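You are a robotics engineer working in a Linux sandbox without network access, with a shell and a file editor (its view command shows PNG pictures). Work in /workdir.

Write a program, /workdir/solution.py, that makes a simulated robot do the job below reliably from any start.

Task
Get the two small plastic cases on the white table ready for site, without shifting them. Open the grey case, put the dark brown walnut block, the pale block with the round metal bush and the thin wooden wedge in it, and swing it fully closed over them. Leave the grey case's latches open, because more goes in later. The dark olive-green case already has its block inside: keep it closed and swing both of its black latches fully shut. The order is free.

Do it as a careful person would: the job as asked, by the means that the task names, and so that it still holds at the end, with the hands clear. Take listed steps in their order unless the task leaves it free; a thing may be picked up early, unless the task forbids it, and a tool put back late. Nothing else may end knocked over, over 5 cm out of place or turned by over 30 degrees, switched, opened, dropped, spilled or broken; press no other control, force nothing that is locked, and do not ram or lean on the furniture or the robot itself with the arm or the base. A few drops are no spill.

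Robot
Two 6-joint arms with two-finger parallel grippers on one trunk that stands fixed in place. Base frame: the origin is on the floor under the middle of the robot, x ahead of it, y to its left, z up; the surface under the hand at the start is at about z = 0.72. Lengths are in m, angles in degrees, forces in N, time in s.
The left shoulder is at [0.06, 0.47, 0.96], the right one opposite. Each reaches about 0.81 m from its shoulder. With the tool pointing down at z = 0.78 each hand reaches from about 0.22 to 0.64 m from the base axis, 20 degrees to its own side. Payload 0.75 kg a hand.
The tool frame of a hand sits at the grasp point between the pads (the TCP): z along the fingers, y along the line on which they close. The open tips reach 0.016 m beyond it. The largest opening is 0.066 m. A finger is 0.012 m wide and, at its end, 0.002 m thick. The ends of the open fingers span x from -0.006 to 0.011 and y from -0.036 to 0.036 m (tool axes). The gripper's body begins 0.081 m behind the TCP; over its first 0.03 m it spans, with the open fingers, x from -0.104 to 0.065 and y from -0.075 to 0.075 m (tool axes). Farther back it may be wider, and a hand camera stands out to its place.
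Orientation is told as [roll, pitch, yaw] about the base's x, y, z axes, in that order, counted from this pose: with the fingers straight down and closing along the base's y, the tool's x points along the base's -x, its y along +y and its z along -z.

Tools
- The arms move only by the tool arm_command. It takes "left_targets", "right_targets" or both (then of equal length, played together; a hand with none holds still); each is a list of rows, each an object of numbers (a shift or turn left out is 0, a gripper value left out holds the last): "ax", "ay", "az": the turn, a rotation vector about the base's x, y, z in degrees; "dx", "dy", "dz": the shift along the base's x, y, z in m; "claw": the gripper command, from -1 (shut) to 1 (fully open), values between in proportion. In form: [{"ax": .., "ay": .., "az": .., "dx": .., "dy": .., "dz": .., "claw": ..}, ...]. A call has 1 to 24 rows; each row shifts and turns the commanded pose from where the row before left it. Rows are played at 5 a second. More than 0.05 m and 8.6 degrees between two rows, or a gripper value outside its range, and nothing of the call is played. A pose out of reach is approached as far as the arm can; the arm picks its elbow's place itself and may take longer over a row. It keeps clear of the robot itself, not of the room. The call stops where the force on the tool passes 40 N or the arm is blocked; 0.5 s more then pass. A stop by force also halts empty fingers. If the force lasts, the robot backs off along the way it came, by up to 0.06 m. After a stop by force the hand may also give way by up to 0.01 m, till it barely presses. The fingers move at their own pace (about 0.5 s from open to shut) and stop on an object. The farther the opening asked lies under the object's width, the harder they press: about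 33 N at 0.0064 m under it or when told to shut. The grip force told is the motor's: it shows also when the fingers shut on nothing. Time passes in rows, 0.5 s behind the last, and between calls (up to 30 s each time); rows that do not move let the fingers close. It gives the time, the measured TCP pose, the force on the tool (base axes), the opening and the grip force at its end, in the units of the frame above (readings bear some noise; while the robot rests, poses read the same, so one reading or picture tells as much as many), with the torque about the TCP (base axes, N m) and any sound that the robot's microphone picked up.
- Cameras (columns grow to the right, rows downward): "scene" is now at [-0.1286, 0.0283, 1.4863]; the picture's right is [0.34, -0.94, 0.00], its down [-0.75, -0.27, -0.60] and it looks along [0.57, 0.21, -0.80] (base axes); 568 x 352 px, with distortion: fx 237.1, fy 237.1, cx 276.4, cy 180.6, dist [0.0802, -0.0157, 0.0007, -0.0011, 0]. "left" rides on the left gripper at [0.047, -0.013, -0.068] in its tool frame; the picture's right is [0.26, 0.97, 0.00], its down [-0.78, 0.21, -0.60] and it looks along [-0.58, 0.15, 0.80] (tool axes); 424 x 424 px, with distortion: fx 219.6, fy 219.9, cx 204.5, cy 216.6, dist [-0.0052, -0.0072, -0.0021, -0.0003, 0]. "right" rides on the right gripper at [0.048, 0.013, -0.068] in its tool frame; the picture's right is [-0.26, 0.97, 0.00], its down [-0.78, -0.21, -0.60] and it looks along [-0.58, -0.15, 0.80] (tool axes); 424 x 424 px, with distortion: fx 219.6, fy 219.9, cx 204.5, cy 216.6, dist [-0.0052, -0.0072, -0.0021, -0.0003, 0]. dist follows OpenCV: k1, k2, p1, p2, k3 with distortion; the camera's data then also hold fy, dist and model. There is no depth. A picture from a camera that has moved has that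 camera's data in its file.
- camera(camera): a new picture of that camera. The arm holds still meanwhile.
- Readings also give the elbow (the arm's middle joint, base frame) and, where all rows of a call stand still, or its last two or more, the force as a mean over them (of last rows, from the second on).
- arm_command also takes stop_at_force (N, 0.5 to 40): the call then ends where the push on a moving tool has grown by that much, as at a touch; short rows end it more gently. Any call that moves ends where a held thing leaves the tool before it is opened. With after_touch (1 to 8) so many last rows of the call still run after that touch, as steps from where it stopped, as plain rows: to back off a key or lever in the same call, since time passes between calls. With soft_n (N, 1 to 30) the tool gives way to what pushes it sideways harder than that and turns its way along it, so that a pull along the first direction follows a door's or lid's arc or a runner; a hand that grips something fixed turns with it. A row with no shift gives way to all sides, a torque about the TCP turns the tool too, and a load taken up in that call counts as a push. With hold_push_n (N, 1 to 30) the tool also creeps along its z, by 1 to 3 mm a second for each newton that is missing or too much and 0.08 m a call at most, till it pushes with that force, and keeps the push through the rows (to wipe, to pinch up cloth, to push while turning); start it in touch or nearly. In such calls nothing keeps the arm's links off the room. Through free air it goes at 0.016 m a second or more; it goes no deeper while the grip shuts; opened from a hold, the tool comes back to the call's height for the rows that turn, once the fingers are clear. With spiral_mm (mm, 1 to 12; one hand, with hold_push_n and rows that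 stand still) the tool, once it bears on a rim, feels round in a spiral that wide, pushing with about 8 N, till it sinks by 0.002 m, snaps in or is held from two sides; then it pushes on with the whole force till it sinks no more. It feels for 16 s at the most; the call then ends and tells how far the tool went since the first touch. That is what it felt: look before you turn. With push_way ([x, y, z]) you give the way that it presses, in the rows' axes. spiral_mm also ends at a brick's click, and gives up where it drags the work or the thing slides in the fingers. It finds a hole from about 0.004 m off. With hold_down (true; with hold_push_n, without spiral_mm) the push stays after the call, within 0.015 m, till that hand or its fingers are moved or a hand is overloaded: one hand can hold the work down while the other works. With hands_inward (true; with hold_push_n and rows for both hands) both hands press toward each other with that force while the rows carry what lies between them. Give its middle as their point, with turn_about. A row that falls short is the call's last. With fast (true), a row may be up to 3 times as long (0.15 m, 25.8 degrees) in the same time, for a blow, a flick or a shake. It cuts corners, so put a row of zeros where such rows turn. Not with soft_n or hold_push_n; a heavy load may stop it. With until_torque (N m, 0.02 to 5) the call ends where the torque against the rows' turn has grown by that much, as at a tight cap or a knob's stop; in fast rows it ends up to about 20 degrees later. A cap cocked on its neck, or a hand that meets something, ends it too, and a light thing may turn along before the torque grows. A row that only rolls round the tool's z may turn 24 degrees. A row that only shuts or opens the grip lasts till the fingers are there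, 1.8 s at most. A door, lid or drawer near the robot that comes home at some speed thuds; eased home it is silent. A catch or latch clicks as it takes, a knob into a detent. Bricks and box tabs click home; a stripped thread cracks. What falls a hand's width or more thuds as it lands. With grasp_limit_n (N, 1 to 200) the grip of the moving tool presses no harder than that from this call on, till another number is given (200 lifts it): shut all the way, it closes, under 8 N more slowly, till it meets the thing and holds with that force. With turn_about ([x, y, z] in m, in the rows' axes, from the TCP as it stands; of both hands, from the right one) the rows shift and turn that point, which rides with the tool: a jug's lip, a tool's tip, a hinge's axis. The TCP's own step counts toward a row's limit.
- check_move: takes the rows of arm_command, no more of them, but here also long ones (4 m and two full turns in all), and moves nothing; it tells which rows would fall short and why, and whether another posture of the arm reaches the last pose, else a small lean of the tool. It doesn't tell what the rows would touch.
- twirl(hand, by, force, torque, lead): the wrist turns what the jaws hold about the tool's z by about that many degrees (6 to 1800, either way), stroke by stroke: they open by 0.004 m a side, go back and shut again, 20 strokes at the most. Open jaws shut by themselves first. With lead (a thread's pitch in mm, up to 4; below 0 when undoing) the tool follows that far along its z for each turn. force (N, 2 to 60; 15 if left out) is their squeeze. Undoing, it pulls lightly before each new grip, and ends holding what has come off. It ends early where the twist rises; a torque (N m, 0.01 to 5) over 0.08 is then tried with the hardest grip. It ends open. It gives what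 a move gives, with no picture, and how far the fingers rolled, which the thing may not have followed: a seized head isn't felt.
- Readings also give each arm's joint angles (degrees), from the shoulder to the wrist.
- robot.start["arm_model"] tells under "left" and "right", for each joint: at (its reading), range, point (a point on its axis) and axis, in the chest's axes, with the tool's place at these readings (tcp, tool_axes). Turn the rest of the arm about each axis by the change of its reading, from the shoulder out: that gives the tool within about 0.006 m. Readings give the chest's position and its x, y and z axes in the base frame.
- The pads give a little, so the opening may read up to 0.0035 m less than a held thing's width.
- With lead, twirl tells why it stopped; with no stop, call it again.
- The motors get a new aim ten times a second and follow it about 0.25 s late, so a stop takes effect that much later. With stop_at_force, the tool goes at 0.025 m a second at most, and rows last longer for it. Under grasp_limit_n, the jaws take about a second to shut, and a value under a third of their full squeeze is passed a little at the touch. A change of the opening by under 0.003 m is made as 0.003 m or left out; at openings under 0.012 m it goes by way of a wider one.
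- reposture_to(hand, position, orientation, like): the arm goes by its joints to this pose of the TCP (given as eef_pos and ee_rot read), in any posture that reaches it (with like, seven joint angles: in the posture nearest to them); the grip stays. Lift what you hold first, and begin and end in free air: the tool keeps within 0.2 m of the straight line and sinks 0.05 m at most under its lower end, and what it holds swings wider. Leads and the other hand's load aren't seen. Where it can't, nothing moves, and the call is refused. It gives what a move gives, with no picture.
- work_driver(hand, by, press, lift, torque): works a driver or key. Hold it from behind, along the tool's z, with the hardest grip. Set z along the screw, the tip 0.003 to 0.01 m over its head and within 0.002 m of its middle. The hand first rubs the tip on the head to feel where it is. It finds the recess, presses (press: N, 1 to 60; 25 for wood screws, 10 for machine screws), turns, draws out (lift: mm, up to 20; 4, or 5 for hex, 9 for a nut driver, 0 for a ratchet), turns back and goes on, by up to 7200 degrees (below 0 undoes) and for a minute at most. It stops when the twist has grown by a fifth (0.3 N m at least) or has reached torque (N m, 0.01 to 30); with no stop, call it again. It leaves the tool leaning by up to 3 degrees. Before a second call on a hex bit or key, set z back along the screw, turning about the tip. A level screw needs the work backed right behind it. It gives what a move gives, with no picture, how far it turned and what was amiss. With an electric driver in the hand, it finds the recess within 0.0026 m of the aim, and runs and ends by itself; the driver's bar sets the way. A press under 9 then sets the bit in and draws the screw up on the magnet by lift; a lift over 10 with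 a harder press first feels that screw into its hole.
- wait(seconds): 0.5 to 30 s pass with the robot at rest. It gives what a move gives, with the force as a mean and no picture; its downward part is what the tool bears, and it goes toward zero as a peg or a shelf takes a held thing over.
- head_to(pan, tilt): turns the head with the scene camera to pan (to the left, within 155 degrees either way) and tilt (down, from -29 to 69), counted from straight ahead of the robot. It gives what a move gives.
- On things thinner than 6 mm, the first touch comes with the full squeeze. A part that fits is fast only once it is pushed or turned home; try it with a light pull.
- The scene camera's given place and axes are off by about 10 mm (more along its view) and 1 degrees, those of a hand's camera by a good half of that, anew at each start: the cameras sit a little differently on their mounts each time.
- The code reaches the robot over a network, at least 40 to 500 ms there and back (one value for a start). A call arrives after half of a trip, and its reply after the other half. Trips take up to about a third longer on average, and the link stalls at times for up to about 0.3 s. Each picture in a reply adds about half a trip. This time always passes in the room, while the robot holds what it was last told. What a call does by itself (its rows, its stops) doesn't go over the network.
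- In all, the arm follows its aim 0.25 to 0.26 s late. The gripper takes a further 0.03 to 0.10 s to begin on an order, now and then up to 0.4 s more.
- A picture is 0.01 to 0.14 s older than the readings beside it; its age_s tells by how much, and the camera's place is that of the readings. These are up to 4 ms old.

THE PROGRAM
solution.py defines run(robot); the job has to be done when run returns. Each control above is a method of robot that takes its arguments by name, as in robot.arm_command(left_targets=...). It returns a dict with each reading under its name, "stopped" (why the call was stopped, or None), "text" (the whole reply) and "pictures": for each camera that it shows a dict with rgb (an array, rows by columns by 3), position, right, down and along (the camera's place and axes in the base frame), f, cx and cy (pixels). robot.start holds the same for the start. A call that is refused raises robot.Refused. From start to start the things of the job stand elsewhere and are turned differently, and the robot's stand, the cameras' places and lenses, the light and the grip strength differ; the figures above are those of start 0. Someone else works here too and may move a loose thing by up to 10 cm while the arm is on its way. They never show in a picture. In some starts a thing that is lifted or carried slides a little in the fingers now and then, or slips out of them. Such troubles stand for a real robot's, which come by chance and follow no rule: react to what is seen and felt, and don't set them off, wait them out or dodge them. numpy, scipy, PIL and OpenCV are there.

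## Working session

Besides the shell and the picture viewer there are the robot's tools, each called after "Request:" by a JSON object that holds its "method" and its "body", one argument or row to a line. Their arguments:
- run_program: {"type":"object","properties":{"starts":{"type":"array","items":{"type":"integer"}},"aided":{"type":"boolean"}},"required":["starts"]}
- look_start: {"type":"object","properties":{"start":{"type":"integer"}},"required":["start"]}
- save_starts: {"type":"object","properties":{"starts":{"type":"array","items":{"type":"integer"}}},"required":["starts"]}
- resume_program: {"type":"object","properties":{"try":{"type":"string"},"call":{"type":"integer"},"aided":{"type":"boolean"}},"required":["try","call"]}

Start 0 reads:
clock: 0.0
left_eef_pos: [0.3726, 0.2756, 1.0136]
left_ee_rot: [0.4, 0.4, -0.1]
left_wrist_force: [0.4, 0.6, -1.0]
left_wrist_torque: [-0.05, 0.02, 0.02]
left_finger_gap: 0.066
left_grasp_force: 0.0
left_joint angles: [31.9, 2.7, 0.0, 95.7, -0.1, 82.3, 31.8]
left_elbow: [0.122, 0.4309, 1.2569]
right_eef_pos: [0.3434, -0.0861, 1.0148]
right_ee_rot: [-0.6, 0.4, 0.1]
right_wrist_force: [0.0, -1.0, 0.2]
right_wrist_torque: [0.01, -0.02, -0.01]
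right_finger_gap: 0.066
right_grasp_force: 0.0
right_joint angles: [53.6, 24.8, 0.0, 63.9, 0.0, 92.1, 53.4]
right_elbow: [0.1671, -0.325, 1.2069]
chest position: [0.0, -0.0001, 0.96]
chest axes: [[1.0, 0.0, 0.0], [0.0, 1.0, 0.0], [0.0, 0.0, 1.0]]
head pan, tilt: [19.9, 52.9]
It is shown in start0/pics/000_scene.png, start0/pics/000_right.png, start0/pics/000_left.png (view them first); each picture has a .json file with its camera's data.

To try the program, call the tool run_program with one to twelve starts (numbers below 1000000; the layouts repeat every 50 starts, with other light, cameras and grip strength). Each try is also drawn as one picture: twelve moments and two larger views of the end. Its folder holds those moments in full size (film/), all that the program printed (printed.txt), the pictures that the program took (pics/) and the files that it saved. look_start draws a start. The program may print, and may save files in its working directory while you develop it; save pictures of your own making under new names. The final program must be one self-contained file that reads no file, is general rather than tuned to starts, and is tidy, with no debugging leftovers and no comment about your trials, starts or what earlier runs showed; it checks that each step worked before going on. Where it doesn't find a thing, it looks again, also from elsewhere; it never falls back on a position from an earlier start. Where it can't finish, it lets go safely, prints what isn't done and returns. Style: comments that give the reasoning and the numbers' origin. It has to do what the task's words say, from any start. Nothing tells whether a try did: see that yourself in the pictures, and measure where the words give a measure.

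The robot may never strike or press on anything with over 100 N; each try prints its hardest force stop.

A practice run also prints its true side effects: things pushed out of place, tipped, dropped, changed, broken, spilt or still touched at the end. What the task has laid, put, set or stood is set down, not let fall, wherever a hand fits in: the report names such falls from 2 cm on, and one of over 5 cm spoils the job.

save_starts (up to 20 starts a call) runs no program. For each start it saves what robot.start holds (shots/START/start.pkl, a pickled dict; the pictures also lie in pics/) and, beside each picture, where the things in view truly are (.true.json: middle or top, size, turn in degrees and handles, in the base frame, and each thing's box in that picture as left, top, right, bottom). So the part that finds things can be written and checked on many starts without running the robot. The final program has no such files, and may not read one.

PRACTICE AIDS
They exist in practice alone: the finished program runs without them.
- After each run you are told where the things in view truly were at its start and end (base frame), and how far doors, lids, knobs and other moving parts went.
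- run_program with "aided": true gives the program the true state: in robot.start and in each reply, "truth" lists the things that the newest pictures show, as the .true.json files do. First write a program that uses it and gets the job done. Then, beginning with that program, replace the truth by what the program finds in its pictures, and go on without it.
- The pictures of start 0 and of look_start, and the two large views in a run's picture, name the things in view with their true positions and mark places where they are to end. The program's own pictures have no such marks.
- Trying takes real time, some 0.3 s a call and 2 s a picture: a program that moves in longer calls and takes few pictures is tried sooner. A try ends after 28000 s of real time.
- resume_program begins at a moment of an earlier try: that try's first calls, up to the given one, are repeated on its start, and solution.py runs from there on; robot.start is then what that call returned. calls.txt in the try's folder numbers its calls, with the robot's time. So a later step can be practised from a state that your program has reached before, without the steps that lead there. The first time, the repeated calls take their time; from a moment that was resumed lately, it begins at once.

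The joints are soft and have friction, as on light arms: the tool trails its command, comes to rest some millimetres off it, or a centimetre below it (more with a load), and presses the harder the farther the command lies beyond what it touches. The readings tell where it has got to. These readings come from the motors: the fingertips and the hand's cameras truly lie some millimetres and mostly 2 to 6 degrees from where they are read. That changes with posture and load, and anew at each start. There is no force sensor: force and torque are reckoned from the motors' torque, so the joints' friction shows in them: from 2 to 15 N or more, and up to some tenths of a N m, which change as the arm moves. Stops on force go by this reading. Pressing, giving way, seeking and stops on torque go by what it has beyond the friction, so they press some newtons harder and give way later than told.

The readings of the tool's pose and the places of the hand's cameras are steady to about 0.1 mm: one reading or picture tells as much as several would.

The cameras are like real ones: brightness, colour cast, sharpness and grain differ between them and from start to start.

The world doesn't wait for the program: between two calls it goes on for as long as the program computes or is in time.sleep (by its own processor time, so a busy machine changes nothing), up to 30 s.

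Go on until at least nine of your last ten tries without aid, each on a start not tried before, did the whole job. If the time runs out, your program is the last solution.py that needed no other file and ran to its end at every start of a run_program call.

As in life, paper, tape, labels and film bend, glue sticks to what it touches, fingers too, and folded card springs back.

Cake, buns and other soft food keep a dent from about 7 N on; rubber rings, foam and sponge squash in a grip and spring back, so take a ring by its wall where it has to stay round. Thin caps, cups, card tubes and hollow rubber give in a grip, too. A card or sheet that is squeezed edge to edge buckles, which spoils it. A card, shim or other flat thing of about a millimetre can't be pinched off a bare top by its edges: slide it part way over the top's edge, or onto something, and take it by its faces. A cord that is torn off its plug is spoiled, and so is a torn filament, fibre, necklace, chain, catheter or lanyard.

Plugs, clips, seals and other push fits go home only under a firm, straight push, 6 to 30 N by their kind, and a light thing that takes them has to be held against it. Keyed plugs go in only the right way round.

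```bash
cd /workdir; ls -laR . | head -50; cat start0/pics/*.json; nproc; free -g; python3 -c "import cv2, scipy, numpy; print(cv2.__version__, scipy.__version__, numpy.__version__)"; pip list 2>/dev/null
```

```text
.:
total 16
drwxr-xr-x  4 agent agent 4096 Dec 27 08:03 .
drwxr-xr-x 22 root  root  4096 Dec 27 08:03 ..
drwxr-xr-x  2 agent agent 4096 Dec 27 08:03 pics
drwxr-xr-x  3 agent agent 4096 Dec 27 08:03 start0

./pics:
total 8
drwxr-xr-x 2 agent agent 4096 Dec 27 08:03 .
drwxr-xr-x 4 agent agent 4096 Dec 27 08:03 ..

./start0:
total 12
drwxr-xr-x 3 agent agent 4096 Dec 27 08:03 .
drwxr-xr-x 4 agent agent 4096 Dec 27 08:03 ..
drwxr-xr-x 2 agent agent 4096 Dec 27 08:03 pics

./start0/pics:
total 880
drwxr-xr-x 2 agent agent   4096 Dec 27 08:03 .
drwxr-xr-x 3 agent agent   4096 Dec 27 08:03 ..
-rw-r--r-- 1 agent agent    276 Jan  1  1970 000_left.json
-rw-r--r-- 1 agent agent 291605 Jan  1  1970 000_left.png
-rw-r--r-- 1 agent agent    281 Jan  1  1970 000_right.json
-rw-r--r-- 1 agent agent 262348 Jan  1  1970 000_right.png
-rw-r--r-- 1 agent agent    276 Jan  1  1970 000_scene.json
-rw-r--r-- 1 agent agent 317253 Jan  1  1970 000_scene.png
{"position": [0.326, 0.2631, 1.0806], "right": [-0.2563, 0.9665, 0.0077], "down": [0.7806, 0.2022, 0.5914], "along": [0.57, 0.1576, -0.8063], "f": 219.6, "cx": 204.5, "cy": 216.6, "fy": 219.9, "dist": [-0.0052, -0.0072, -0.0021, -0.0003, 0], "model": "radial", "age_s": 0.046}{"position": [0.2957, -0.0738, 1.0835], "right": [0.2536, 0.9672, -0.013], "down": [0.7812, -0.1969, 0.5923], "along": [0.5704, -0.1605, -0.8056], "f": 219.6, "cx": 204.5, "cy": 216.6, "fy": 219.9, "dist": [-0.0052, -0.0072, -0.0021, -0.0003, 0], "model": "radial", "age_s": 0.041}{"position": [-0.1286, 0.0283, 1.4863], "right": [0.3404, -0.9403, 0.0], "down":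 [-0.7501, -0.2716, -0.603], "along": [0.567, 0.2053, -0.7977], "f": 237.1, "cx": 276.4, "cy": 180.6, "fy": 237.1, "dist": [0.0802, -0.0157, 0.0007, -0.0011, 0], "model": "radial", "age_s": 0.041}2
               total        used        free      shared  buff/cache   available
Mem:               3           0           3           0           0           3
Swap:              0           0           0
4.12.0 1.16.1 2.3.5
```

View /workdir/start0/pics/000_scene.png

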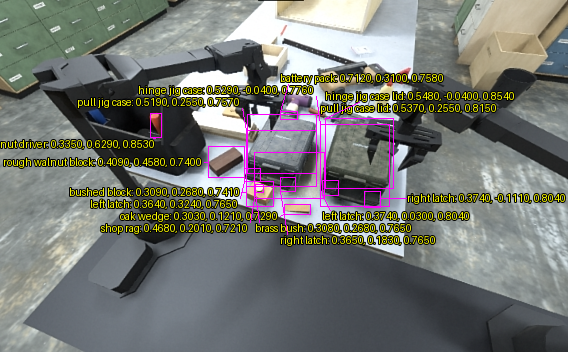

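View /workdir/start0/pics/000_right.png

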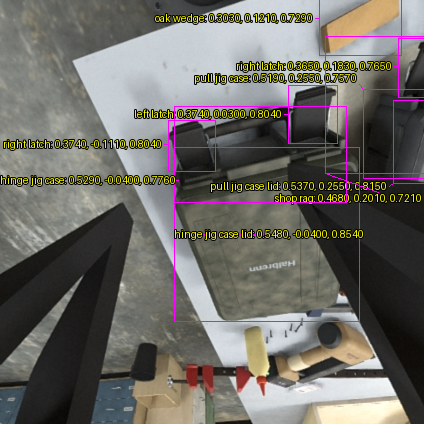

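View /workdir/start0/pics/000_left.png

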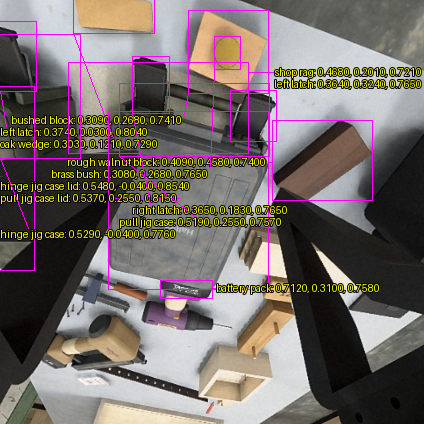

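Request:
{"method": "save_starts", "body": {
  "starts": [0,1,2,3,4,5,6,7,8,9,10,11,12,13,14,15,16,17,18,19]
}}

```text
shots/0: start.pkl, pics/000_scene.true.json, pics/000_right.true.json, pics/000_left.true.json
shots/1: start.pkl, pics/000_scene.true.json, pics/000_right.true.json, pics/000_left.true.json
shots/2: start.pkl, pics/000_scene.true.json, pics/000_right.true.json, pics/000_left.true.json
shots/3: start.pkl, pics/000_scene.true.json, pics/000_right.true.json, pics/000_left.true.json
shots/4: start.pkl, pics/000_scene.true.json, pics/000_right.true.json, pics/000_left.true.json
shots/5: start.pkl, pics/000_scene.true.json, pics/000_right.true.json, pics/000_left.true.json
shots/6: start.pkl, pics/000_scene.true.json, pics/000_right.true.json, pics/000_left.true.json
shots/7: start.pkl, pics/000_scene.true.json, pics/000_right.true.json, pics/000_left.true.json
shots/8: start.pkl, pics/000_scene.true.json, pics/000_right.true.json, pics/000_left.true.json
shots/9: start.pkl, pics/000_scene.true.json, pics/000_right.true.json, pics/000_left.true.json
shots/10: start.pkl, pics/000_scene.true.json, pics/000_right.true.json, pics/000_left.true.json
shots/11: start.pkl, pics/000_scene.true.json, pics/000_right.true.json, pics/000_left.true.json
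shots/12: start.pkl, pics/000_scene.true.json, pics/000_right.true.json, pics/000_left.true.json
shots/13: start.pkl, pics/000_scene.true.json, pics/000_right.true.json, pics/000_left.true.json
shots/14: start.pkl, pics/000_scene.true.json, pics/000_right.true.json, pics/000_left.true.json
shots/15: start.pkl, pics/000_scene.true.json, pics/000_right.true.json, pics/000_left.true.json
shots/16: start.pkl, pics/000_scene.true.json, pics/000_right.true.json, pics/000_left.true.json
shots/17: start.pkl, pics/000_scene.true.json, pics/000_right.true.json, pics/000_left.true.json
shots/18: start.pkl, pics/000_scene.true.json, pics/000_right.true.json, pics/000_left.true.json
shots/19: start.pkl, pics/000_scene.true.json, pics/000_right.true.json, pics/000_left.true.json
```

```bash
cd /workdir; ls -la shots/0 shots/0/pics; cat shots/0/pics/000_scene.true.json; echo; python3 -c "
import pickle
s=pickle.load(open('shots/0/start.pkl','rb'))
for k,v in s.items():
    if k=='pictures':
        for c,p in v.items(): print(c,{a:(b if a!='rgb' else b.shape) for a,b in p.items()})
    else: print(k,repr(v))
"
```

```text
shots/0:
total 1660
drwxr-xr-x  3 agent agent    4096 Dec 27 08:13 .
drwxr-xr-x 22 agent agent    4096 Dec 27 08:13 ..
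drwxr-xr-x  2 agent agent    4096 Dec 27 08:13 pics
-rw-r--r--  1 agent agent 1683500 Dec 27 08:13 start.pkl

shots/0/pics:
total 848
drwxr-xr-x 2 agent agent   4096 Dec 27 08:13 .
drwxr-xr-x 3 agent agent   4096 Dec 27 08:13 ..
-rw-r--r-- 1 agent agent    276 Jan  1  1970 000_left.json
-rw-r--r-- 1 agent agent 279935 Jan  1  1970 000_left.png
-rw-r--r-- 1 agent agent   3091 Jan  1  1970 000_left.true.json
-rw-r--r-- 1 agent agent    281 Jan  1  1970 000_right.json
-rw-r--r-- 1 agent agent 251021 Jan  1  1970 000_right.png
-rw-r--r-- 1 agent agent   2988 Jan  1  1970 000_right.true.json
-rw-r--r-- 1 agent agent    276 Jan  1  1970 000_scene.json
-rw-r--r-- 1 agent agent 296577 Jan  1  1970 000_scene.png
-rw-r--r-- 1 agent agent   3168 Jan  1  1970 000_scene.true.json
{"time_s": 0.0, "things": [{"name": "rough walnut block", "centre": [0.409, 0.458, 0.74], "size": [0.13, 0.06, 0.04], "yaw": -28.0, "tilt": 0, "foot_top_z": [0.72, 0.76], "box": [208, 146, 244, 177]}, {"name": "bushed block", "centre": [0.309, 0.268, 0.741], "size": [0.08, 0.06, 0.04], "yaw": 85.0, "tilt": 1, "foot_top_z": [0.72, 0.761], "box": [246, 181, 273, 206]}, {"name": "left latch", "centre": [0.374, 0.03, 0.804], "handles": [[0.351, 0.03, 0.805]], "moves": "turns", "axis": [0.0, -1.0, 0.0], "pivot": [0.402, 0.03, 0.796], "now": 70.0, "shut_open": [0.0, 70.0], "box": [322, 180, 338, 195]}, {"name": "right latch", "centre": [0.374, -0.111, 0.804], "handles": [[0.351, -0.111, 0.804]], "moves": "turns", "axis": [0.0, -1.0, 0.0], "pivot": [0.402, -0.111, 0.795], "now": 70.0, "shut_open": [0.0, 70.0], "box": [364, 191, 380, 207]}, {"name": "oak wedge", "centre": [0.303, 0.121, 0.729], "size": [0.09, 0.03, 0.018], "yaw": 101.0, "tilt": 0, "foot_top_z": [0.72, 0.738], "box": [284, 204, 310, 214]}, {"name": "left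 latch", "centre": [0.364, 0.324, 0.765], "handles": [[0.34, 0.324, 0.765]], "moves": "turns", "axis": [0.01, -1.0, 0.0], "pivot": [0.391, 0.324, 0.756], "now": 70.0, "shut_open": [0.0, 70.0], "box": [244, 168, 260, 181]}, {"name": "brass bush", "centre": [0.308, 0.268, 0.765], "moves": "slides", "axis": [0.02, 0.0, -1.0], "now": 0.0, "shut_open": [0.0, 0.016], "box": [255, 184, 263, 192]}, {"name": "pull jig case lid", "centre": [0.537, 0.255, 0.815], "handles": [[0.392, 0.254, 0.804]], "moves": "turns", "axis": [-0.01, 1.0, 0.0], "pivot": [0.683, 0.256, 0.795], "now": -0.0, "shut_open": [0.0, 105.0], "box": [247, 114, 316, 173]}, {"name": "hinge jig case lid", "centre": [0.548, -0.04, 0.854], "handles": [[0.402, -0.04, 0.843]], "moves": "turns", "axis": [0.0, 1.0, 0.0], "pivot": [0.693, -0.04, 0.833], "now": -0.0, "shut_open": [0.0, 105.0], "box": [325, 118, 393, 188]}, {"name": "right latch", "centre": [0.365, 0.183, 0.765], "handles": [[0.341, 0.183, 0.765]], "moves": "turns", "axis": [0.01, -1.0, 0.0], "pivot": [0.392, 0.183, 0.756], "now": 70.0, "shut_open": [0.0, 70.0], "box": [280, 177, 295, 191]}, {"name": "pull jig case", "centre": [0.519, 0.255, 0.757], "size": [0.21, 0.321, 0.072], "yaw": -90.0, "tilt": 0, "foot_top_z": [0.721, 0.794], "box": [246, 130, 316, 186]}, {"name": "shop rag", "centre": [0.468, 0.201, 0.721], "corners": [[0.332, 0.31, 0.721], [0.373, 0.054, 0.721], [0.613, 0.09, 0.721], [0.572, 0.345, 0.721]], "top_z": 0.722, "own_corners": [[0.613, 0.09, 0.721], [0.572, 0.345, 0.721], [0.332, 0.31, 0.721], [0.373, 0.054, 0.721]], "lies_open": 1.0, "box": [254, 152, 324, 198]}, {"name": "hinge jig case", "centre": [0.529, -0.04, 0.776], "size": [0.21, 0.321, 0.112], "yaw": -90.0, "tilt": 0, "foot_top_z": [0.72, 0.833], "box": [320, 124, 389, 206]}, {"name":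 "nut driver", "centre": [0.335, 0.629, 0.853], "size": [0.03, 0.03, 0.245], "yaw": 90.0, "tilt": 0, "foot_top_z": [0.731, 0.976], "box": [150, 113, 161, 137]}, {"name": "battery pack", "centre": [0.712, 0.31, 0.758], "size": [0.112, 0.074, 0.06], "yaw": 90.0, "tilt": 87, "foot_top_z": [0.719, 0.796], "box": [280, 111, 297, 119]}]}
stopped None
text 'clock: 0.0\nleft_eef_pos: [0.3726, 0.2756, 1.0136]\nleft_ee_rot: [0.4, 0.4, -0.1]\nleft_wrist_force: [0.4, 0.6, -1.0]\nleft_wrist_torque: [-0.05, 0.02, 0.02]\nleft_finger_gap: 0.066\nleft_grasp_force: 0.0\nleft_joint angles: [31.9, 2.7, 0.0, 95.7, -0.1, 82.3, 31.8]\nleft_elbow: [0.122, 0.4309, 1.2569]\nright_eef_pos: [0.3434, -0.0861, 1.0148]\nright_ee_rot: [-0.6, 0.4, 0.1]\nright_wrist_force: [0.0, -1.0, 0.2]\nright_wrist_torque: [0.01, -0.02, -0.01]\nright_finger_gap: 0.066\nright_grasp_force: 0.0\nright_joint angles: [53.6, 24.8, 0.0, 63.9, 0.0, 92.1, 53.4]\nright_elbow: [0.1671, -0.325, 1.2069]\nchest position: [0.0, -0.0001, 0.96]\nchest axes: [[1.0, 0.0, 0.0], [0.0, 1.0, 0.0], [0.0, 0.0, 1.0]]\nhead pan, tilt: [19.9, 52.9]'
clock 0.0
left_eef_pos [0.3726, 0.2756, 1.0136]
left_ee_rot [0.4, 0.4, -0.1]
left_wrist_force [0.4, 0.6, -1.0]
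left_wrist_torque [-0.05, 0.02, 0.02]
left_finger_gap 0.066
left_grasp_force 0.0
left_joint angles [31.9, 2.7, 0.0, 95.7, -0.1, 82.3, 31.8]
left_elbow [0.122, 0.4309, 1.2569]
right_eef_pos [0.3434, -0.0861, 1.0148]
right_ee_rot [-0.6, 0.4, 0.1]
right_wrist_force [0.0, -1.0, 0.2]
right_wrist_torque [0.01, -0.02, -0.01]
right_finger_gap 0.066
right_grasp_force 0.0
right_joint angles [53.6, 24.8, 0.0, 63.9, 0.0, 92.1, 53.4]
right_elbow [0.1671, -0.325, 1.2069]
chest position [0.0, -0.0001, 0.96]
chest axes [[1.0, 0.0, 0.0], [0.0, 1.0, 0.0], [0.0, 0.0, 1.0]]
head pan, tilt [19.9, 52.9]
scene {'position': array([-0.1286,  0.0283,  1.4863]), 'right': array([ 0.3404, -0.9403,  0.    ]), 'down': array([-0.7501, -0.2716, -0.603 ]), 'along': array([ 0.567 ,  0.2053, -0.7977]), 'f': 237.1, 'cx': 276.4, 'cy': 180.6, 'fy': 237.1, 'dist': array([ 0.0802, -0.0157,  0.0007, -0.0011,  0.    ]), 'model': 'radial', 'age_s': 0.041, 'rgb': (352, 568, 3)}
right {'position': array([ 0.2957, -0.0738,  1.0835]), 'right': array([ 0.2536,  0.9672, -0.013 ]), 'down': array([ 0.7812, -0.1969,  0.5923]), 'along': array([ 0.5704, -0.1605, -0.8056]), 'f': 219.6, 'cx': 204.5, 'cy': 216.6, 'fy': 219.9, 'dist': array([-0.0052, -0.0072, -0.0021, -0.0003,  0.    ]), 'model': 'radial', 'age_s': 0.041, 'rgb': (424, 424, 3)}
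left {'position': array([0.326 , 0.2631, 1.0806]), 'right': array([-0.2563,  0.9665,  0.0077]), 'down': array([0.7806, 0.2022, 0.5914]), 'along': array([ 0.57  ,  0.1576, -0.8063]), 'f': 219.6, 'cx': 204.5, 'cy': 216.6, 'fy': 219.9, 'dist': array([-0.0052, -0.0072, -0.0021, -0.0003,  0.    ]), 'model': 'radial', 'age_s': 0.046, 'rgb': (424, 424, 3)}
arm_model {'left': {'at': [31.93, 2.65, 0.0, 95.69, -0.08, 82.27, 31.84], 'range': [[-175.0, 175.0], [-104.0, 70.0], [0.0, 0.0], [2.0, 178.0], [-175.0, 175.0], [-105.0, 126.0], [-175.0, 175.0]], 'point': [[0.06, 0.47, -0.048], [0.06, 0.47, 0.0], [0.06, 0.47, 0.0], [0.1223, 0.4312, 0.2969], [0.2902, 0.3265, 0.2679], [0.3742, 0.2742, 0.2534], [0.3733, 0.2749, 0.1486]], 'axis': [[0.0, 0.0, -1.0], [0.5289, 0.8487, 0.0], [0.0, 0.0, 0.0], [0.5289, 0.8487, 0.0], [-0.8397, 0.5233, 0.1452], [0.5291, 0.8486, 0.0014], [0.0084, -0.0068, 0.9999]], 'slides': [False, False, False, False, False, False, False], 'tcp': [0.3726, 0.2756, 0.0536], 'tool_axes': [[-1.0, 0.0011, 0.0076], [0.0011, 1.0, 0.0068], [-0.0076, 0.0068, -0.9999]]}, 'right': {'at': [53.57, 24.76, 0.0, 63.91, 0.03, 92.07, 53.45], 'range': [[-175.0, 175.0], [-104.0, 70.0], [0.0, 0.0], [2.0, 178.0], [-175.0, 175.0], [-105.0, 126.0], [-175.0, 175.0]], 'point': [[0.06, -0.47, -0.0481], [0.06, -0.47, 0.0], [0.06, -0.47, 0.0], [0.1667, -0.3254, 0.2475], [0.2855, -0.1645, 0.2521], [0.3448, -0.0841, 0.2544], [0.344, -0.0851, 0.1497]], 'axis': [[0.0, 0.0, 1.0], [-0.8046, 0.5938, 0.0], [0.0, 0.0, 0.0], [-0.8046, 0.5938, 0.0], [0.5936, 0.8044, 0.0232], [-0.8046, 0.5938, 0.0006], [-0.0081, -0.01, -0.9999]], 'slides': [False, False, False, False, False, False, False], 'tcp': [0.3433, -0.0861, 0.0547], 'tool_axes': [[-1.0, -0.0014, 0.0073], [-0.0015, 0.9999, -0.01], [-0.0073, -0.01, -0.9999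]]}}
```

Request:
{"method": "save_starts", "body": {
  "starts": [20,21,22,23,24,25,26,27,28,29,30,31,32,33,34,35,36,37,38,39]
}}

```text
shots/20: start.pkl, pics/000_scene.true.json, pics/000_right.true.json, pics/000_left.true.json
shots/21: start.pkl, pics/000_scene.true.json, pics/000_right.true.json, pics/000_left.true.json
shots/22: start.pkl, pics/000_scene.true.json, pics/000_right.true.json, pics/000_left.true.json
shots/23: start.pkl, pics/000_scene.true.json, pics/000_right.true.json, pics/000_left.true.json
shots/24: start.pkl, pics/000_scene.true.json, pics/000_right.true.json, pics/000_left.true.json
shots/25: start.pkl, pics/000_scene.true.json, pics/000_right.true.json, pics/000_left.true.json
shots/26: start.pkl, pics/000_scene.true.json, pics/000_right.true.json, pics/000_left.true.json
shots/27: start.pkl, pics/000_scene.true.json, pics/000_right.true.json, pics/000_left.true.json
shots/28: start.pkl, pics/000_scene.true.json, pics/000_right.true.json, pics/000_left.true.json
shots/29: start.pkl, pics/000_scene.true.json, pics/000_right.true.json, pics/000_left.true.json
shots/30: start.pkl, pics/000_scene.true.json, pics/000_right.true.json, pics/000_left.true.json
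shots/31: start.pkl, pics/000_scene.true.json, pics/000_right.true.json, pics/000_left.true.json
shots/32: start.pkl, pics/000_scene.true.json, pics/000_right.true.json, pics/000_left.true.json
shots/33: start.pkl, pics/000_scene.true.json, pics/000_right.true.json, pics/000_left.true.json
shots/34: start.pkl, pics/000_scene.true.json, pics/000_right.true.json, pics/000_left.true.json
shots/35: start.pkl, pics/000_scene.true.json, pics/000_right.true.json, pics/000_left.true.json
shots/36: start.pkl, pics/000_scene.true.json, pics/000_right.true.json, pics/000_left.true.json
shots/37: start.pkl, pics/000_scene.true.json, pics/000_right.true.json, pics/000_left.true.json
shots/38: start.pkl, pics/000_scene.true.json, pics/000_right.true.json, pics/000_left.true.json
shots/39: start.pkl, pics/000_scene.true.json, pics/000_right.true.json, pics/000_left.true.json
```

```bash
cd /workdir; mkdir -p dev; cat > dev/summ.py <<'E'
import json,pickle,numpy as np
for s in range(40):
    T={}
    for c in ['scene','left','right']:
        for t in json.load(open(f'shots/{s}/pics/000_{c}.true.json'))['things']:
            n=t['name']
            if 'latch' in n: n+=str(t['pivot'])
            T[n]=t
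    st=pickle.load(open(f'shots/{s}/start.pkl','rb'))
    o=f'{s:2d} '
    for n in ['pull jig case','hinge jig case','rough walnut block','bushed block','oak wedge']:
        t=T.get(n)
        if t: o+=f"| {n[:5]} {t['centre']} {t['yaw']:.0f} "
        else: o+=f'| {n[:5]} none'
    print(o)
    print('     ',[ (T[n]['size']) for n in ['pull jig case','hinge jig case','rough walnut block','bushed block','oak wedge'] if n in T], st['head pan, tilt'], st['left_eef_pos'], st['right_eef_pos'])
    print('     ',[n for n in T if 'latch' not in n and n not in ['pull jig case','hinge jig case','rough walnut block','bushed block','oak wedge','pull jig case lid','hinge jig case lid','brass bush']], [T[n]['now'] for n in T if 'latch' in n])
E
python3 dev/summ.py
```

```text
 0 | pull  [0.519, 0.255, 0.757] -90 | hinge [0.529, -0.04, 0.776] -90 | rough [0.409, 0.458, 0.74] -28 | bushe [0.309, 0.268, 0.741] 85 | oak w [0.303, 0.121, 0.729] 101 
      [[0.21, 0.321, 0.072], [0.21, 0.321, 0.112], [0.13, 0.06, 0.04], [0.08, 0.06, 0.04], [0.09, 0.03, 0.018]] [19.9, 52.9] [0.3726, 0.2756, 1.0136] [0.3434, -0.0861, 1.0148]
      ['shop rag', 'nut driver', 'battery pack'] [70.0, 70.0, 70.0, 70.0]
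 1 | pull  [0.519, 0.205, 0.757] -90 | hinge [0.529, -0.09, 0.776] -90 | rough [0.327, 0.39, 0.74] 96 | bushe [0.3, 0.198, 0.741] 3 | oak w [0.3, 0.09, 0.729] 90 
      [[0.21, 0.321, 0.072], [0.21, 0.321, 0.112], [0.13, 0.06, 0.04], [0.08, 0.06, 0.04], [0.09, 0.03, 0.018]] [23.0, 61.7] [0.3809, 0.1712, 0.9769] [0.3433, -0.0837, 0.977]
      ['shop rag', 'battery pack', 'nut driver'] [70.0, 70.0, 70.0, 70.0]
 2 | pull  [0.569, 0.205, 0.757] -90 | hinge [0.579, -0.09, 0.776] -90 | rough [0.478, 0.398, 0.74] 163 | bushe [0.364, 0.227, 0.741] -95 | oak w [0.356, 0.062, 0.729] -103 
      [[0.21, 0.321, 0.072], [0.21, 0.321, 0.112], [0.13, 0.06, 0.04], [0.08, 0.06, 0.04], [0.09, 0.03, 0.018]] [3.0, 42.0] [0.3486, 0.2317, 0.9988] [0.3281, -0.1327, 1.0427]
      ['shop rag', 'nut driver'] [70.0, 70.0, 69.7, 70.0]
 3 | pull  [0.519, 0.205, 0.757] -90 | hinge [0.529, -0.09, 0.776] -90 | rough [0.364, 0.378, 0.74] -171 | bushe [0.309, 0.255, 0.741] -98 | oak w [0.3, 0.09, 0.729] 90 
      [[0.21, 0.321, 0.072], [0.21, 0.321, 0.112], [0.13, 0.06, 0.04], [0.08, 0.06, 0.04], [0.09, 0.03, 0.018]] [20.4, 51.3] [0.3465, 0.2349, 1.0711] [0.2791, -0.0789, 1.0591]
      ['shop rag', 'nut driver'] [70.0, 70.0, 69.8, 70.0]
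 4 | pull  [0.519, 0.205, 0.757] -90 | hinge [0.529, -0.09, 0.776] -90 | rough [0.416, 0.391, 0.74] 164 | bushe [0.302, 0.231, 0.741] 9 | oak w [0.3, 0.09, 0.729] 90 
      [[0.21, 0.321, 0.072], [0.21, 0.321, 0.112], [0.13, 0.06, 0.04], [0.08, 0.06, 0.04], [0.09, 0.03, 0.018]] [8.4, 44.9] [0.3645, 0.2057, 1.005] [0.3449, -0.0792, 0.9767]
      ['shop rag', 'nut driver', 'battery pack'] [70.0, 70.0, 70.0, 70.0]
 5 | pull  [0.519, 0.255, 0.757] -90 | hinge [0.529, -0.04, 0.776] -90 | rough [0.417, 0.458, 0.74] -163 | bushe [0.305, 0.3, 0.741] 90 | oak w [0.3, 0.14, 0.729] 90 
      [[0.21, 0.321, 0.072], [0.21, 0.321, 0.112], [0.13, 0.06, 0.04], [0.08, 0.06, 0.04], [0.09, 0.03, 0.018]] [15.0, 54.4] [0.313, 0.2781, 1.0963] [0.3448, -0.0798, 0.9765]
      ['shop rag', 'nut driver'] [70.0, 70.0, 70.0, 70.0]
 6 | pull  [0.519, 0.205, 0.757] -90 | hinge [0.529, -0.09, 0.776] -90 | rough [0.391, 0.404, 0.74] -11 | bushe [0.302, 0.244, 0.741] 71 | oak w [0.299, 0.136, 0.729] -114 
      [[0.21, 0.321, 0.072], [0.21, 0.321, 0.112], [0.13, 0.06, 0.04], [0.08, 0.06, 0.04], [0.09, 0.03, 0.018]] [12.5, 49.9] [0.2602, 0.129, 1.0899] [0.3335, -0.1187, 1.0315]
      ['shop rag'] [70.0, 70.0, 70.0, 70.0]
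 7 | pull  [0.569, 0.155, 0.757] -90 | hinge [0.579, -0.14, 0.776] -90 | rough [0.486, 0.345, 0.74] -95 | bushe [0.353, 0.266, 0.74] 3 | oak w [0.35, 0.04, 0.729] 90 
      [[0.21, 0.321, 0.072], [0.21, 0.321, 0.112], [0.13, 0.06, 0.04], [0.08, 0.06, 0.04], [0.09, 0.03, 0.018]] [-2.1, 53.2] [0.3796, 0.1756, 1.0042] [0.3667, -0.2017, 1.0415]
      ['shop rag', 'nut driver'] [70.0, 70.0, 70.0, 70.0]
 8 | pull  [0.519, 0.205, 0.757] -90 | hinge [0.529, -0.09, 0.776] -90 | rough [0.42, 0.353, 0.74] 180 | bushe [0.305, 0.25, 0.741] 90 | oak w [0.301, -0.003, 0.729] 97 
      [[0.21, 0.321, 0.072], [0.21, 0.321, 0.112], [0.13, 0.06, 0.04], [0.08, 0.06, 0.04], [0.09, 0.03, 0.018]] [-1.6, 56.0] [0.3283, 0.1334, 1.0369] [0.3833, -0.1659, 0.9779]
      ['shop rag'] [70.0, 70.0, 70.0, 70.0]
 9 | pull  [0.519, 0.205, 0.757] -90 | hinge [0.529, -0.09, 0.776] -90 | rough [0.421, 0.381, 0.74] -167 | bushe [0.301, 0.272, 0.74] -86 | oak w [0.308, 0.123, 0.729] 100 
      [[0.21, 0.321, 0.072], [0.21, 0.321, 0.112], [0.13, 0.06, 0.04], [0.08, 0.06, 0.04], [0.09, 0.03, 0.018]] [4.8, 54.8] [0.3697, 0.1953, 1.0206] [0.2741, -0.0943, 1.0609]
      ['shop rag', 'nut driver', 'battery pack'] [70.0, 70.0, 70.0, 70.0]
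10 | pull  [0.519, 0.255, 0.757] -90 | hinge [0.529, -0.04, 0.776] -90 | rough [0.404, 0.403, 0.74] 0 | bushe [0.301, 0.29, 0.741] -69 | oak w [0.305, 0.144, 0.729] 93 
      [[0.21, 0.321, 0.072], [0.21, 0.321, 0.112], [0.13, 0.06, 0.04], [0.08, 0.06, 0.04], [0.09, 0.03, 0.018]] [25.2, 55.8] [0.3578, 0.2651, 1.0084] [0.2805, -0.0746, 1.0481]
      ['shop rag', 'nut driver', 'battery pack'] [70.0, 70.0, 70.0, 70.0]
11 | pull  [0.519, 0.205, 0.757] -90 | hinge [0.529, -0.09, 0.776] -90 | rough [0.388, 0.403, 0.74] 32 | bushe [0.301, 0.197, 0.741] -119 | oak w [0.3, 0.09, 0.729] 90 
      [[0.21, 0.321, 0.072], [0.21, 0.321, 0.112], [0.13, 0.06, 0.04], [0.08, 0.06, 0.04], [0.09, 0.03, 0.018]] [-1.5, 54.1] [0.3572, 0.218, 1.043] [0.3446, -0.0794, 0.9778]
      ['shop rag', 'nut driver'] [70.0, 70.0, 70.0, 70.0]
12 | pull  [0.519, 0.255, 0.757] -90 | hinge [0.529, -0.04, 0.776] -90 | rough [0.415, 0.429, 0.74] -154 | bushe [0.305, 0.3, 0.741] 90 | oak w [0.312, 0.093, 0.729] 95 
      [[0.21, 0.321, 0.072], [0.21, 0.321, 0.112], [0.13, 0.06, 0.04], [0.08, 0.06, 0.04], [0.09, 0.03, 0.018]] [13.1, 54.1] [0.3547, 0.2211, 1.0145] [0.3519, -0.0355, 0.9755]
      ['shop rag', 'nut driver'] [70.0, 70.0, 70.0, 70.0]
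13 | pull  [0.519, 0.255, 0.757] -90 | hinge [0.529, -0.04, 0.776] -90 | rough [0.417, 0.441, 0.74] -94 | bushe [0.305, 0.3, 0.741] 90 | oak w [0.295, 0.024, 0.729] 172 
      [[0.21, 0.321, 0.072], [0.21, 0.321, 0.112], [0.13, 0.06, 0.04], [0.08, 0.06, 0.04], [0.09, 0.03, 0.018]] [5.8, 45.5] [0.3835, 0.2393, 1.0504] [0.2865, -0.0439, 1.0463]
      ['shop rag', 'nut driver', 'battery pack'] [70.0, 70.0, 70.0, 70.0]
14 | pull  [0.519, 0.205, 0.757] -90 | hinge [0.529, -0.09, 0.776] -90 | rough [0.344, 0.4, 0.74] -179 | bushe [0.308, 0.305, 0.74] 79 | oak w [0.3, 0.109, 0.729] 108 
      [[0.21, 0.321, 0.072], [0.21, 0.321, 0.112], [0.13, 0.06, 0.04], [0.08, 0.06, 0.04], [0.09, 0.03, 0.018]] [23.2, 43.5] [0.3525, 0.2256, 1.0015] [0.3296, -0.1292, 1.0588]
      ['shop rag', 'nut driver', 'battery pack'] [70.0, 70.0, 70.0, 70.0]
15 | pull  [0.569, 0.205, 0.757] -90 | hinge [0.579, -0.09, 0.776] -90 | rough [0.435, 0.406, 0.74] 171 | bushe [0.355, 0.269, 0.741] 178 | oak w [0.35, 0.09, 0.729] 90 
      [[0.21, 0.321, 0.072], [0.21, 0.321, 0.112], [0.13, 0.06, 0.04], [0.08, 0.06, 0.04], [0.09, 0.03, 0.018]] [-1.5, 53.9] [0.3218, 0.1473, 1.0079] [0.3422, -0.0902, 1.0124]
      ['shop rag', 'nut driver'] [70.0, 70.0, 70.0, 69.8]
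16 | pull  [0.519, 0.255, 0.757] -90 | hinge [0.529, -0.04, 0.776] -90 | rough [0.365, 0.447, 0.74] 145 | bushe [0.308, 0.267, 0.741] 74 | oak w [0.291, 0.017, 0.729] -157 
      [[0.21, 0.321, 0.072], [0.21, 0.321, 0.112], [0.13, 0.06, 0.04], [0.08, 0.06, 0.04], [0.09, 0.03, 0.018]] [28.9, 56.0] [0.3824, 0.2638, 1.0154] [0.2846, -0.056, 1.0493]
      ['shop rag', 'nut driver', 'battery pack'] [70.0, 70.0, 70.0, 70.0]
17 | pull  [0.519, 0.205, 0.757] -90 | hinge [0.529, -0.09, 0.776] -90 | rough [0.454, 0.409, 0.74] 95 | bushe [0.313, 0.37, 0.74] -71 | oak w [0.3, 0.09, 0.729] 90 
      [[0.21, 0.321, 0.072], [0.21, 0.321, 0.112], [0.13, 0.06, 0.04], [0.08, 0.06, 0.04], [0.09, 0.03, 0.018]] [4.7, 54.2] [0.3174, 0.158, 1.0569] [0.3452, -0.0763, 0.9768]
      ['shop rag', 'nut driver'] [70.0, 70.0, 70.0, 70.0]
18 | pull  [0.519, 0.255, 0.757] -90 | hinge [0.529, -0.04, 0.776] -90 | rough [0.386, 0.452, 0.74] -151 | bushe [0.306, 0.313, 0.741] -70 | oak w [0.309, 0.098, 0.729] 94 
      [[0.21, 0.321, 0.072], [0.21, 0.321, 0.112], [0.13, 0.06, 0.04], [0.08, 0.06, 0.04], [0.09, 0.03, 0.018]] [3.5, 56.2] [0.3776, 0.3327, 1.0608] [0.2851, -0.0522, 1.0626]
      ['nut driver', 'shop rag'] [70.0, 70.0, 70.0, 70.0]
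19 | pull  [0.519, 0.255, 0.757] -90 | hinge [0.529, -0.04, 0.776] -90 | rough [0.363, 0.443, 0.74] 7 | bushe [0.305, 0.3, 0.741] 90 | oak w [0.308, 0.131, 0.729] -98 
      [[0.21, 0.321, 0.072], [0.21, 0.321, 0.112], [0.13, 0.06, 0.04], [0.08, 0.06, 0.04], [0.09, 0.03, 0.018]] [30.8, 44.5] [0.3546, 0.2215, 1.0344] [0.3455, -0.0749, 0.9767]
      ['shop rag', 'nut driver'] [70.0, 70.0, 70.0, 70.0]
20 | pull  [0.519, 0.205, 0.757] -90 | hinge [0.529, -0.09, 0.776] -90 | rough [0.352, 0.366, 0.74] -3 | bushe [0.307, 0.262, 0.741] 107 | oak w [0.3, 0.09, 0.729] 90 
      [[0.21, 0.321, 0.072], [0.21, 0.321, 0.112], [0.13, 0.06, 0.04], [0.08, 0.06, 0.04], [0.09, 0.03, 0.018]] [13.7, 61.1] [0.3742, 0.1871, 1.0119] [0.331, -0.1262, 1.0441]
      ['shop rag', 'nut driver', 'battery pack'] [70.0, 70.0, 70.0, 70.0]
21 | pull  [0.569, 0.205, 0.757] -90 | hinge [0.579, -0.09, 0.776] -90 | rough [0.481, 0.382, 0.74] -12 | bushe [0.351, 0.229, 0.741] 87 | oak w [0.35, 0.09, 0.729] 90 
      [[0.21, 0.321, 0.072], [0.21, 0.321, 0.112], [0.13, 0.06, 0.04], [0.08, 0.06, 0.04], [0.09, 0.03, 0.018]] [-0.6, 54.4] [0.3061, 0.1785, 1.0665] [0.334, -0.1153, 0.9779]
      ['shop rag', 'nut driver'] [70.0, 70.0, 70.0, 70.0]
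22 | pull  none| hinge [0.579, -0.14, 0.776] -90 | rough [0.419, 0.353, 0.74] -129 | bushe [0.351, 0.193, 0.741] 114 | oak w [0.35, 0.04, 0.729] 90 
      [[0.21, 0.321, 0.112], [0.13, 0.06, 0.04], [0.08, 0.06, 0.04], [0.09, 0.03, 0.018]] [2.3, 56.5] [0.2639, 0.1217, 1.0824] [0.3173, -0.1573, 1.0564]
      ['shop rag'] [70.0, 70.0, 70.0, 70.0]
23 | pull  [0.569, 0.205, 0.757] -90 | hinge [0.579, -0.09, 0.776] -90 | rough [0.488, 0.401, 0.74] -105 | bushe [0.355, 0.25, 0.741] 90 | oak w [0.35, 0.09, 0.729] 90 
      [[0.21, 0.321, 0.072], [0.21, 0.321, 0.112], [0.13, 0.06, 0.04], [0.08, 0.06, 0.04], [0.09, 0.03, 0.018]] [-3.6, 45.8] [0.3207, 0.1507, 1.0253] [0.3415, -0.095, 1.0447]
      ['shop rag', 'nut driver'] [70.0, 70.0, 70.0, 70.0]
24 | pull  [0.519, 0.205, 0.757] -90 | hinge [0.529, -0.09, 0.776] -90 | rough [0.352, 0.399, 0.74] 123 | bushe [0.305, 0.25, 0.741] 90 | oak w [0.3, 0.09, 0.729] 90 
      [[0.21, 0.321, 0.072], [0.21, 0.321, 0.112], [0.13, 0.06, 0.04], [0.08, 0.06, 0.04], [0.09, 0.03, 0.018]] [30.7, 53.2] [0.3228, 0.1451, 0.9987] [0.2831, -0.0622, 1.0531]
      ['shop rag', 'nut driver'] [70.0, 70.0, 70.0, 70.0]
25 | pull  [0.519, 0.205, 0.757] -90 | hinge [0.529, -0.09, 0.776] -90 | rough [0.403, 0.405, 0.74] -134 | bushe [0.3, 0.225, 0.74] 91 | oak w [0.3, 0.09, 0.729] 90 
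      [[0.21, 0.321, 0.072], [0.21, 0.321, 0.112], [0.13, 0.06, 0.04], [0.08, 0.06, 0.04], [0.09, 0.03, 0.018]] [30.6, 49.5] [0.3463, 0.2353, 1.0895] [0.3401, -0.0978, 0.977]
      ['shop rag', 'nut driver'] [70.0, 70.0, 70.0, 70.0]
26 | pull  [0.519, 0.255, 0.757] -90 | hinge [0.529, -0.04, 0.776] -90 | rough [0.417, 0.459, 0.74] -111 | bushe [0.303, 0.375, 0.74] -171 | oak w [0.3, 0.14, 0.729] 90 
      [[0.21, 0.321, 0.072], [0.21, 0.321, 0.112], [0.13, 0.06, 0.04], [0.08, 0.06, 0.04], [0.09, 0.03, 0.018]] [26.7, 59.0] [0.3186, 0.2718, 1.0775] [0.3525, -0.0246, 0.9758]
      ['shop rag', 'nut driver'] [70.0, 70.0, 70.0, 70.0]
27 | pull  [0.519, 0.205, 0.757] -90 | hinge [0.529, -0.09, 0.776] -90 | rough [0.4, 0.39, 0.74] 90 | bushe [0.307, 0.307, 0.74] -104 | oak w [0.298, 0.039, 0.729] 105 
      [[0.21, 0.321, 0.072], [0.21, 0.321, 0.112], [0.13, 0.06, 0.04], [0.08, 0.06, 0.04], [0.09, 0.03, 0.018]] [-2.5, 60.0] [0.3488, 0.2317, 1.0633] [0.2823, -0.0663, 1.0602]
      ['shop rag', 'nut driver'] [70.0, 70.0, 70.0, 70.0]
28 | pull  [0.519, 0.205, 0.757] -90 | hinge [0.529, -0.09, 0.776] -90 | rough [0.434, 0.398, 0.74] 25 | bushe [0.305, 0.184, 0.741] -175 | oak w [0.306, 0.049, 0.729] 79 
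      [[0.21, 0.321, 0.072], [0.21, 0.321, 0.112], [0.13, 0.06, 0.04], [0.08, 0.06, 0.04], [0.09, 0.03, 0.018]] [20.3, 49.6] [0.2605, 0.1268, 1.0861] [0.3224, -0.1465, 1.0423]
      ['shop rag'] [70.0, 70.0, 70.0, 70.0]
29 | pull  [0.519, 0.205, 0.757] -90 | hinge [0.529, -0.09, 0.776] -90 | rough [0.434, 0.389, 0.74] 37 | bushe [0.31, 0.368, 0.74] -81 | oak w [0.305, 0.029, 0.729] -90 
      [[0.21, 0.321, 0.072], [0.21, 0.321, 0.112], [0.13, 0.06, 0.04], [0.08, 0.06, 0.04], [0.09, 0.03, 0.018]] [10.6, 41.7] [0.3851, 0.2271, 1.0279] [0.3356, -0.1122, 0.9779]
      ['shop rag', 'nut driver', 'battery pack'] [70.0, 70.0, 70.0, 70.0]
30 | pull  [0.519, 0.205, 0.757] -90 | hinge [0.529, -0.09, 0.776] -90 | rough [0.424, 0.409, 0.74] 53 | bushe [0.301, 0.286, 0.74] -95 | oak w [0.3, 0.09, 0.729] 90 
      [[0.21, 0.321, 0.072], [0.21, 0.321, 0.112], [0.13, 0.06, 0.04], [0.08, 0.06, 0.04], [0.09, 0.03, 0.018]] [13.3, 43.9] [0.2937, 0.1986, 1.0956] [0.3317, -0.1237, 1.0559]
      ['shop rag', 'nut driver'] [70.0, 70.0, 70.0, 70.0]
31 | pull  [0.569, 0.255, 0.757] -90 | hinge [0.579, -0.04, 0.776] -90 | rough [0.476, 0.45, 0.74] -86 | bushe [0.375, 0.428, 0.74] -85 | oak w [0.35, 0.14, 0.729] 90 
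      [[0.21, 0.321, 0.072], [0.21, 0.321, 0.112], [0.13, 0.06, 0.04], [0.08, 0.06, 0.04], [0.09, 0.03, 0.018]] [19.4, 43.0] [0.4182, 0.3341, 1.0564] [0.3471, -0.0711, 1.0078]
      ['nut driver', 'shop rag'] [70.0, 70.0, 70.0, 70.0]
32 | pull  [0.519, 0.205, 0.757] -90 | hinge [0.529, -0.09, 0.776] -90 | rough [0.366, 0.403, 0.74] 30 | bushe [0.302, 0.196, 0.741] -102 | oak w [0.3, 0.09, 0.729] 90 
      [[0.21, 0.321, 0.072], [0.21, 0.321, 0.112], [0.13, 0.06, 0.04], [0.08, 0.06, 0.04], [0.09, 0.03, 0.018]] [1.1, 44.9] [0.3769, 0.1815, 1.0103] [0.334, -0.1154, 0.978]
      ['shop rag', 'nut driver', 'battery pack'] [70.0, 70.0, 70.0, 70.0]
33 | pull  [0.569, 0.155, 0.757] -90 | hinge [0.579, -0.14, 0.776] -90 | rough [0.36, 0.358, 0.74] 77 | bushe [0.356, 0.185, 0.741] -83 | oak w [0.35, 0.04, 0.729] 90 
      [[0.21, 0.321, 0.072], [0.21, 0.321, 0.112], [0.13, 0.06, 0.04], [0.08, 0.06, 0.04], [0.09, 0.03, 0.018]] [27.5, 58.2] [0.335, 0.1146, 0.9777] [0.3331, -0.1197, 1.0486]
      ['shop rag', 'nut driver'] [70.0, 70.0, 70.0, 70.0]
34 | pull  [0.519, 0.205, 0.757] -90 | hinge [0.529, -0.09, 0.776] -90 | rough [0.381, 0.39, 0.74] 153 | bushe [0.303, 0.269, 0.741] -174 | oak w [0.298, 0.019, 0.729] -113 
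      [[0.21, 0.321, 0.072], [0.21, 0.321, 0.112], [0.13, 0.06, 0.04], [0.08, 0.06, 0.04], [0.09, 0.03, 0.018]] [-1.9, 57.1] [0.3908, 0.215, 1.0127] [0.3401, -0.0971, 0.977]
      ['shop rag', 'nut driver', 'battery pack'] [70.0, 70.0, 69.9, 70.0]
35 | pull  [0.519, 0.205, 0.757] -90 | hinge [0.529, -0.09, 0.776] -90 | rough [0.389, 0.372, 0.74] -2 | bushe [0.305, 0.25, 0.741] 90 | oak w [0.302, 0.043, 0.729] -88 
      [[0.21, 0.321, 0.072], [0.21, 0.321, 0.112], [0.13, 0.06, 0.04], [0.08, 0.06, 0.04], [0.09, 0.03, 0.018]] [-8.4, 64.5] [0.3049, 0.1803, 1.1004] [0.2822, -0.0674, 1.0604]
      ['shop rag', 'nut driver'] [70.0, 70.0, 70.0, 70.0]
36 | pull  [0.519, 0.255, 0.757] -90 | hinge [0.529, -0.04, 0.776] -90 | rough [0.305, 0.425, 0.74] 3 | bushe [0.305, 0.3, 0.741] 90 | oak w [0.3, 0.14, 0.729] 90 
      [[0.21, 0.321, 0.072], [0.21, 0.321, 0.112], [0.13, 0.06, 0.04], [0.08, 0.06, 0.04], [0.09, 0.03, 0.018]] [3.6, 56.9] [0.3446, 0.2368, 1.0292] [0.3432, -0.0848, 0.9768]
      ['shop rag', 'nut driver'] [70.0, 70.0, 70.0, 70.0]
37 | pull  [0.519, 0.205, 0.757] -90 | hinge [0.529, -0.09, 0.776] -90 | rough [0.373, 0.386, 0.74] -172 | bushe [0.305, 0.25, 0.741] 90 | oak w [0.303, 0.035, 0.729] 81 
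      [[0.21, 0.321, 0.072], [0.21, 0.321, 0.112], [0.13, 0.06, 0.04], [0.08, 0.06, 0.04], [0.09, 0.03, 0.018]] [4.5, 47.1] [0.41, 0.2461, 1.017] [0.3355, -0.1145, 1.0182]
      ['shop rag', 'nut driver', 'battery pack'] [70.0, 70.0, 70.0, 70.0]
38 | pull  [0.519, 0.255, 0.757] -90 | hinge [0.529, -0.04, 0.776] -90 | rough [0.419, 0.455, 0.74] 116 | bushe [0.303, 0.255, 0.741] 115 | oak w [0.31, 0.001, 0.729] 64 
      [[0.21, 0.321, 0.072], [0.21, 0.321, 0.112], [0.13, 0.06, 0.04], [0.08, 0.06, 0.04], [0.09, 0.03, 0.018]] [9.1, 46.5] [0.4123, 0.3404, 1.0328] [0.3365, -0.108, 1.048]
      ['nut driver', 'shop rag', 'battery pack', 'plywood strip'] [70.0, 70.0, 70.0, 70.0]
39 | pull  [0.519, 0.255, 0.757] -90 | hinge [0.529, -0.04, 0.776] -90 | rough [0.33, 0.454, 0.74] 128 | bushe [0.305, 0.3, 0.741] 90 | oak w [0.3, 0.14, 0.729] 90 
      [[0.21, 0.321, 0.072], [0.21, 0.321, 0.112], [0.13, 0.06, 0.04], [0.08, 0.06, 0.04], [0.09, 0.03, 0.018]] [9.4, 59.4] [0.3729, 0.3164, 1.0206] [0.349, -0.0577, 0.9764]
      ['shop rag', 'nut driver', 'battery pack'] [70.0, 70.0, 70.0, 70.0]
```

```bash
cd /workdir; cat > dev/mont.py <<'E'
import cv2,sys,numpy as np
def mont(files,out,cols,scale=1):
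    ims=[cv2.imread(f) for f in files]
    ims=[cv2.resize(i,None,fx=scale,fy=scale,interpolation=cv2.INTER_CUBIC) for i in ims]
    h=max(i.shape[0] for i in ims);w=max(i.shape[1] for i in ims)
    rows=(len(ims)+cols-1)//cols
    M=np.zeros((rows*h,cols*w,3),np.uint8)
    for k,i in enumerate(ims):
        M[k//cols*h:k//cols*h+i.shape[0],k%cols*w:k%cols*w+i.shape[1]]=i
        cv2.putText(M,files[k][-28:],(k%cols*w+3,k//cols*h+12),0,0.4,(0,255,255),1)
    cv2.imwrite(out,M)
if __name__=='__main__':
    mont(sys.argv[4:],sys.argv[1],int(sys.argv[2]),float(sys.argv[3]))
E
python3 dev/mont.py dev/m1.png 3 1 $(for i in 0 1 2 3 4 5 6 7 8 9 10 11; do echo shots/$i/pics/000_scene.png; done)
python3 dev/mont.py dev/m2.png 2 2.2 shots/0/pics/000_left.png shots/0/pics/000_right.png
```

```text
(no output)
```

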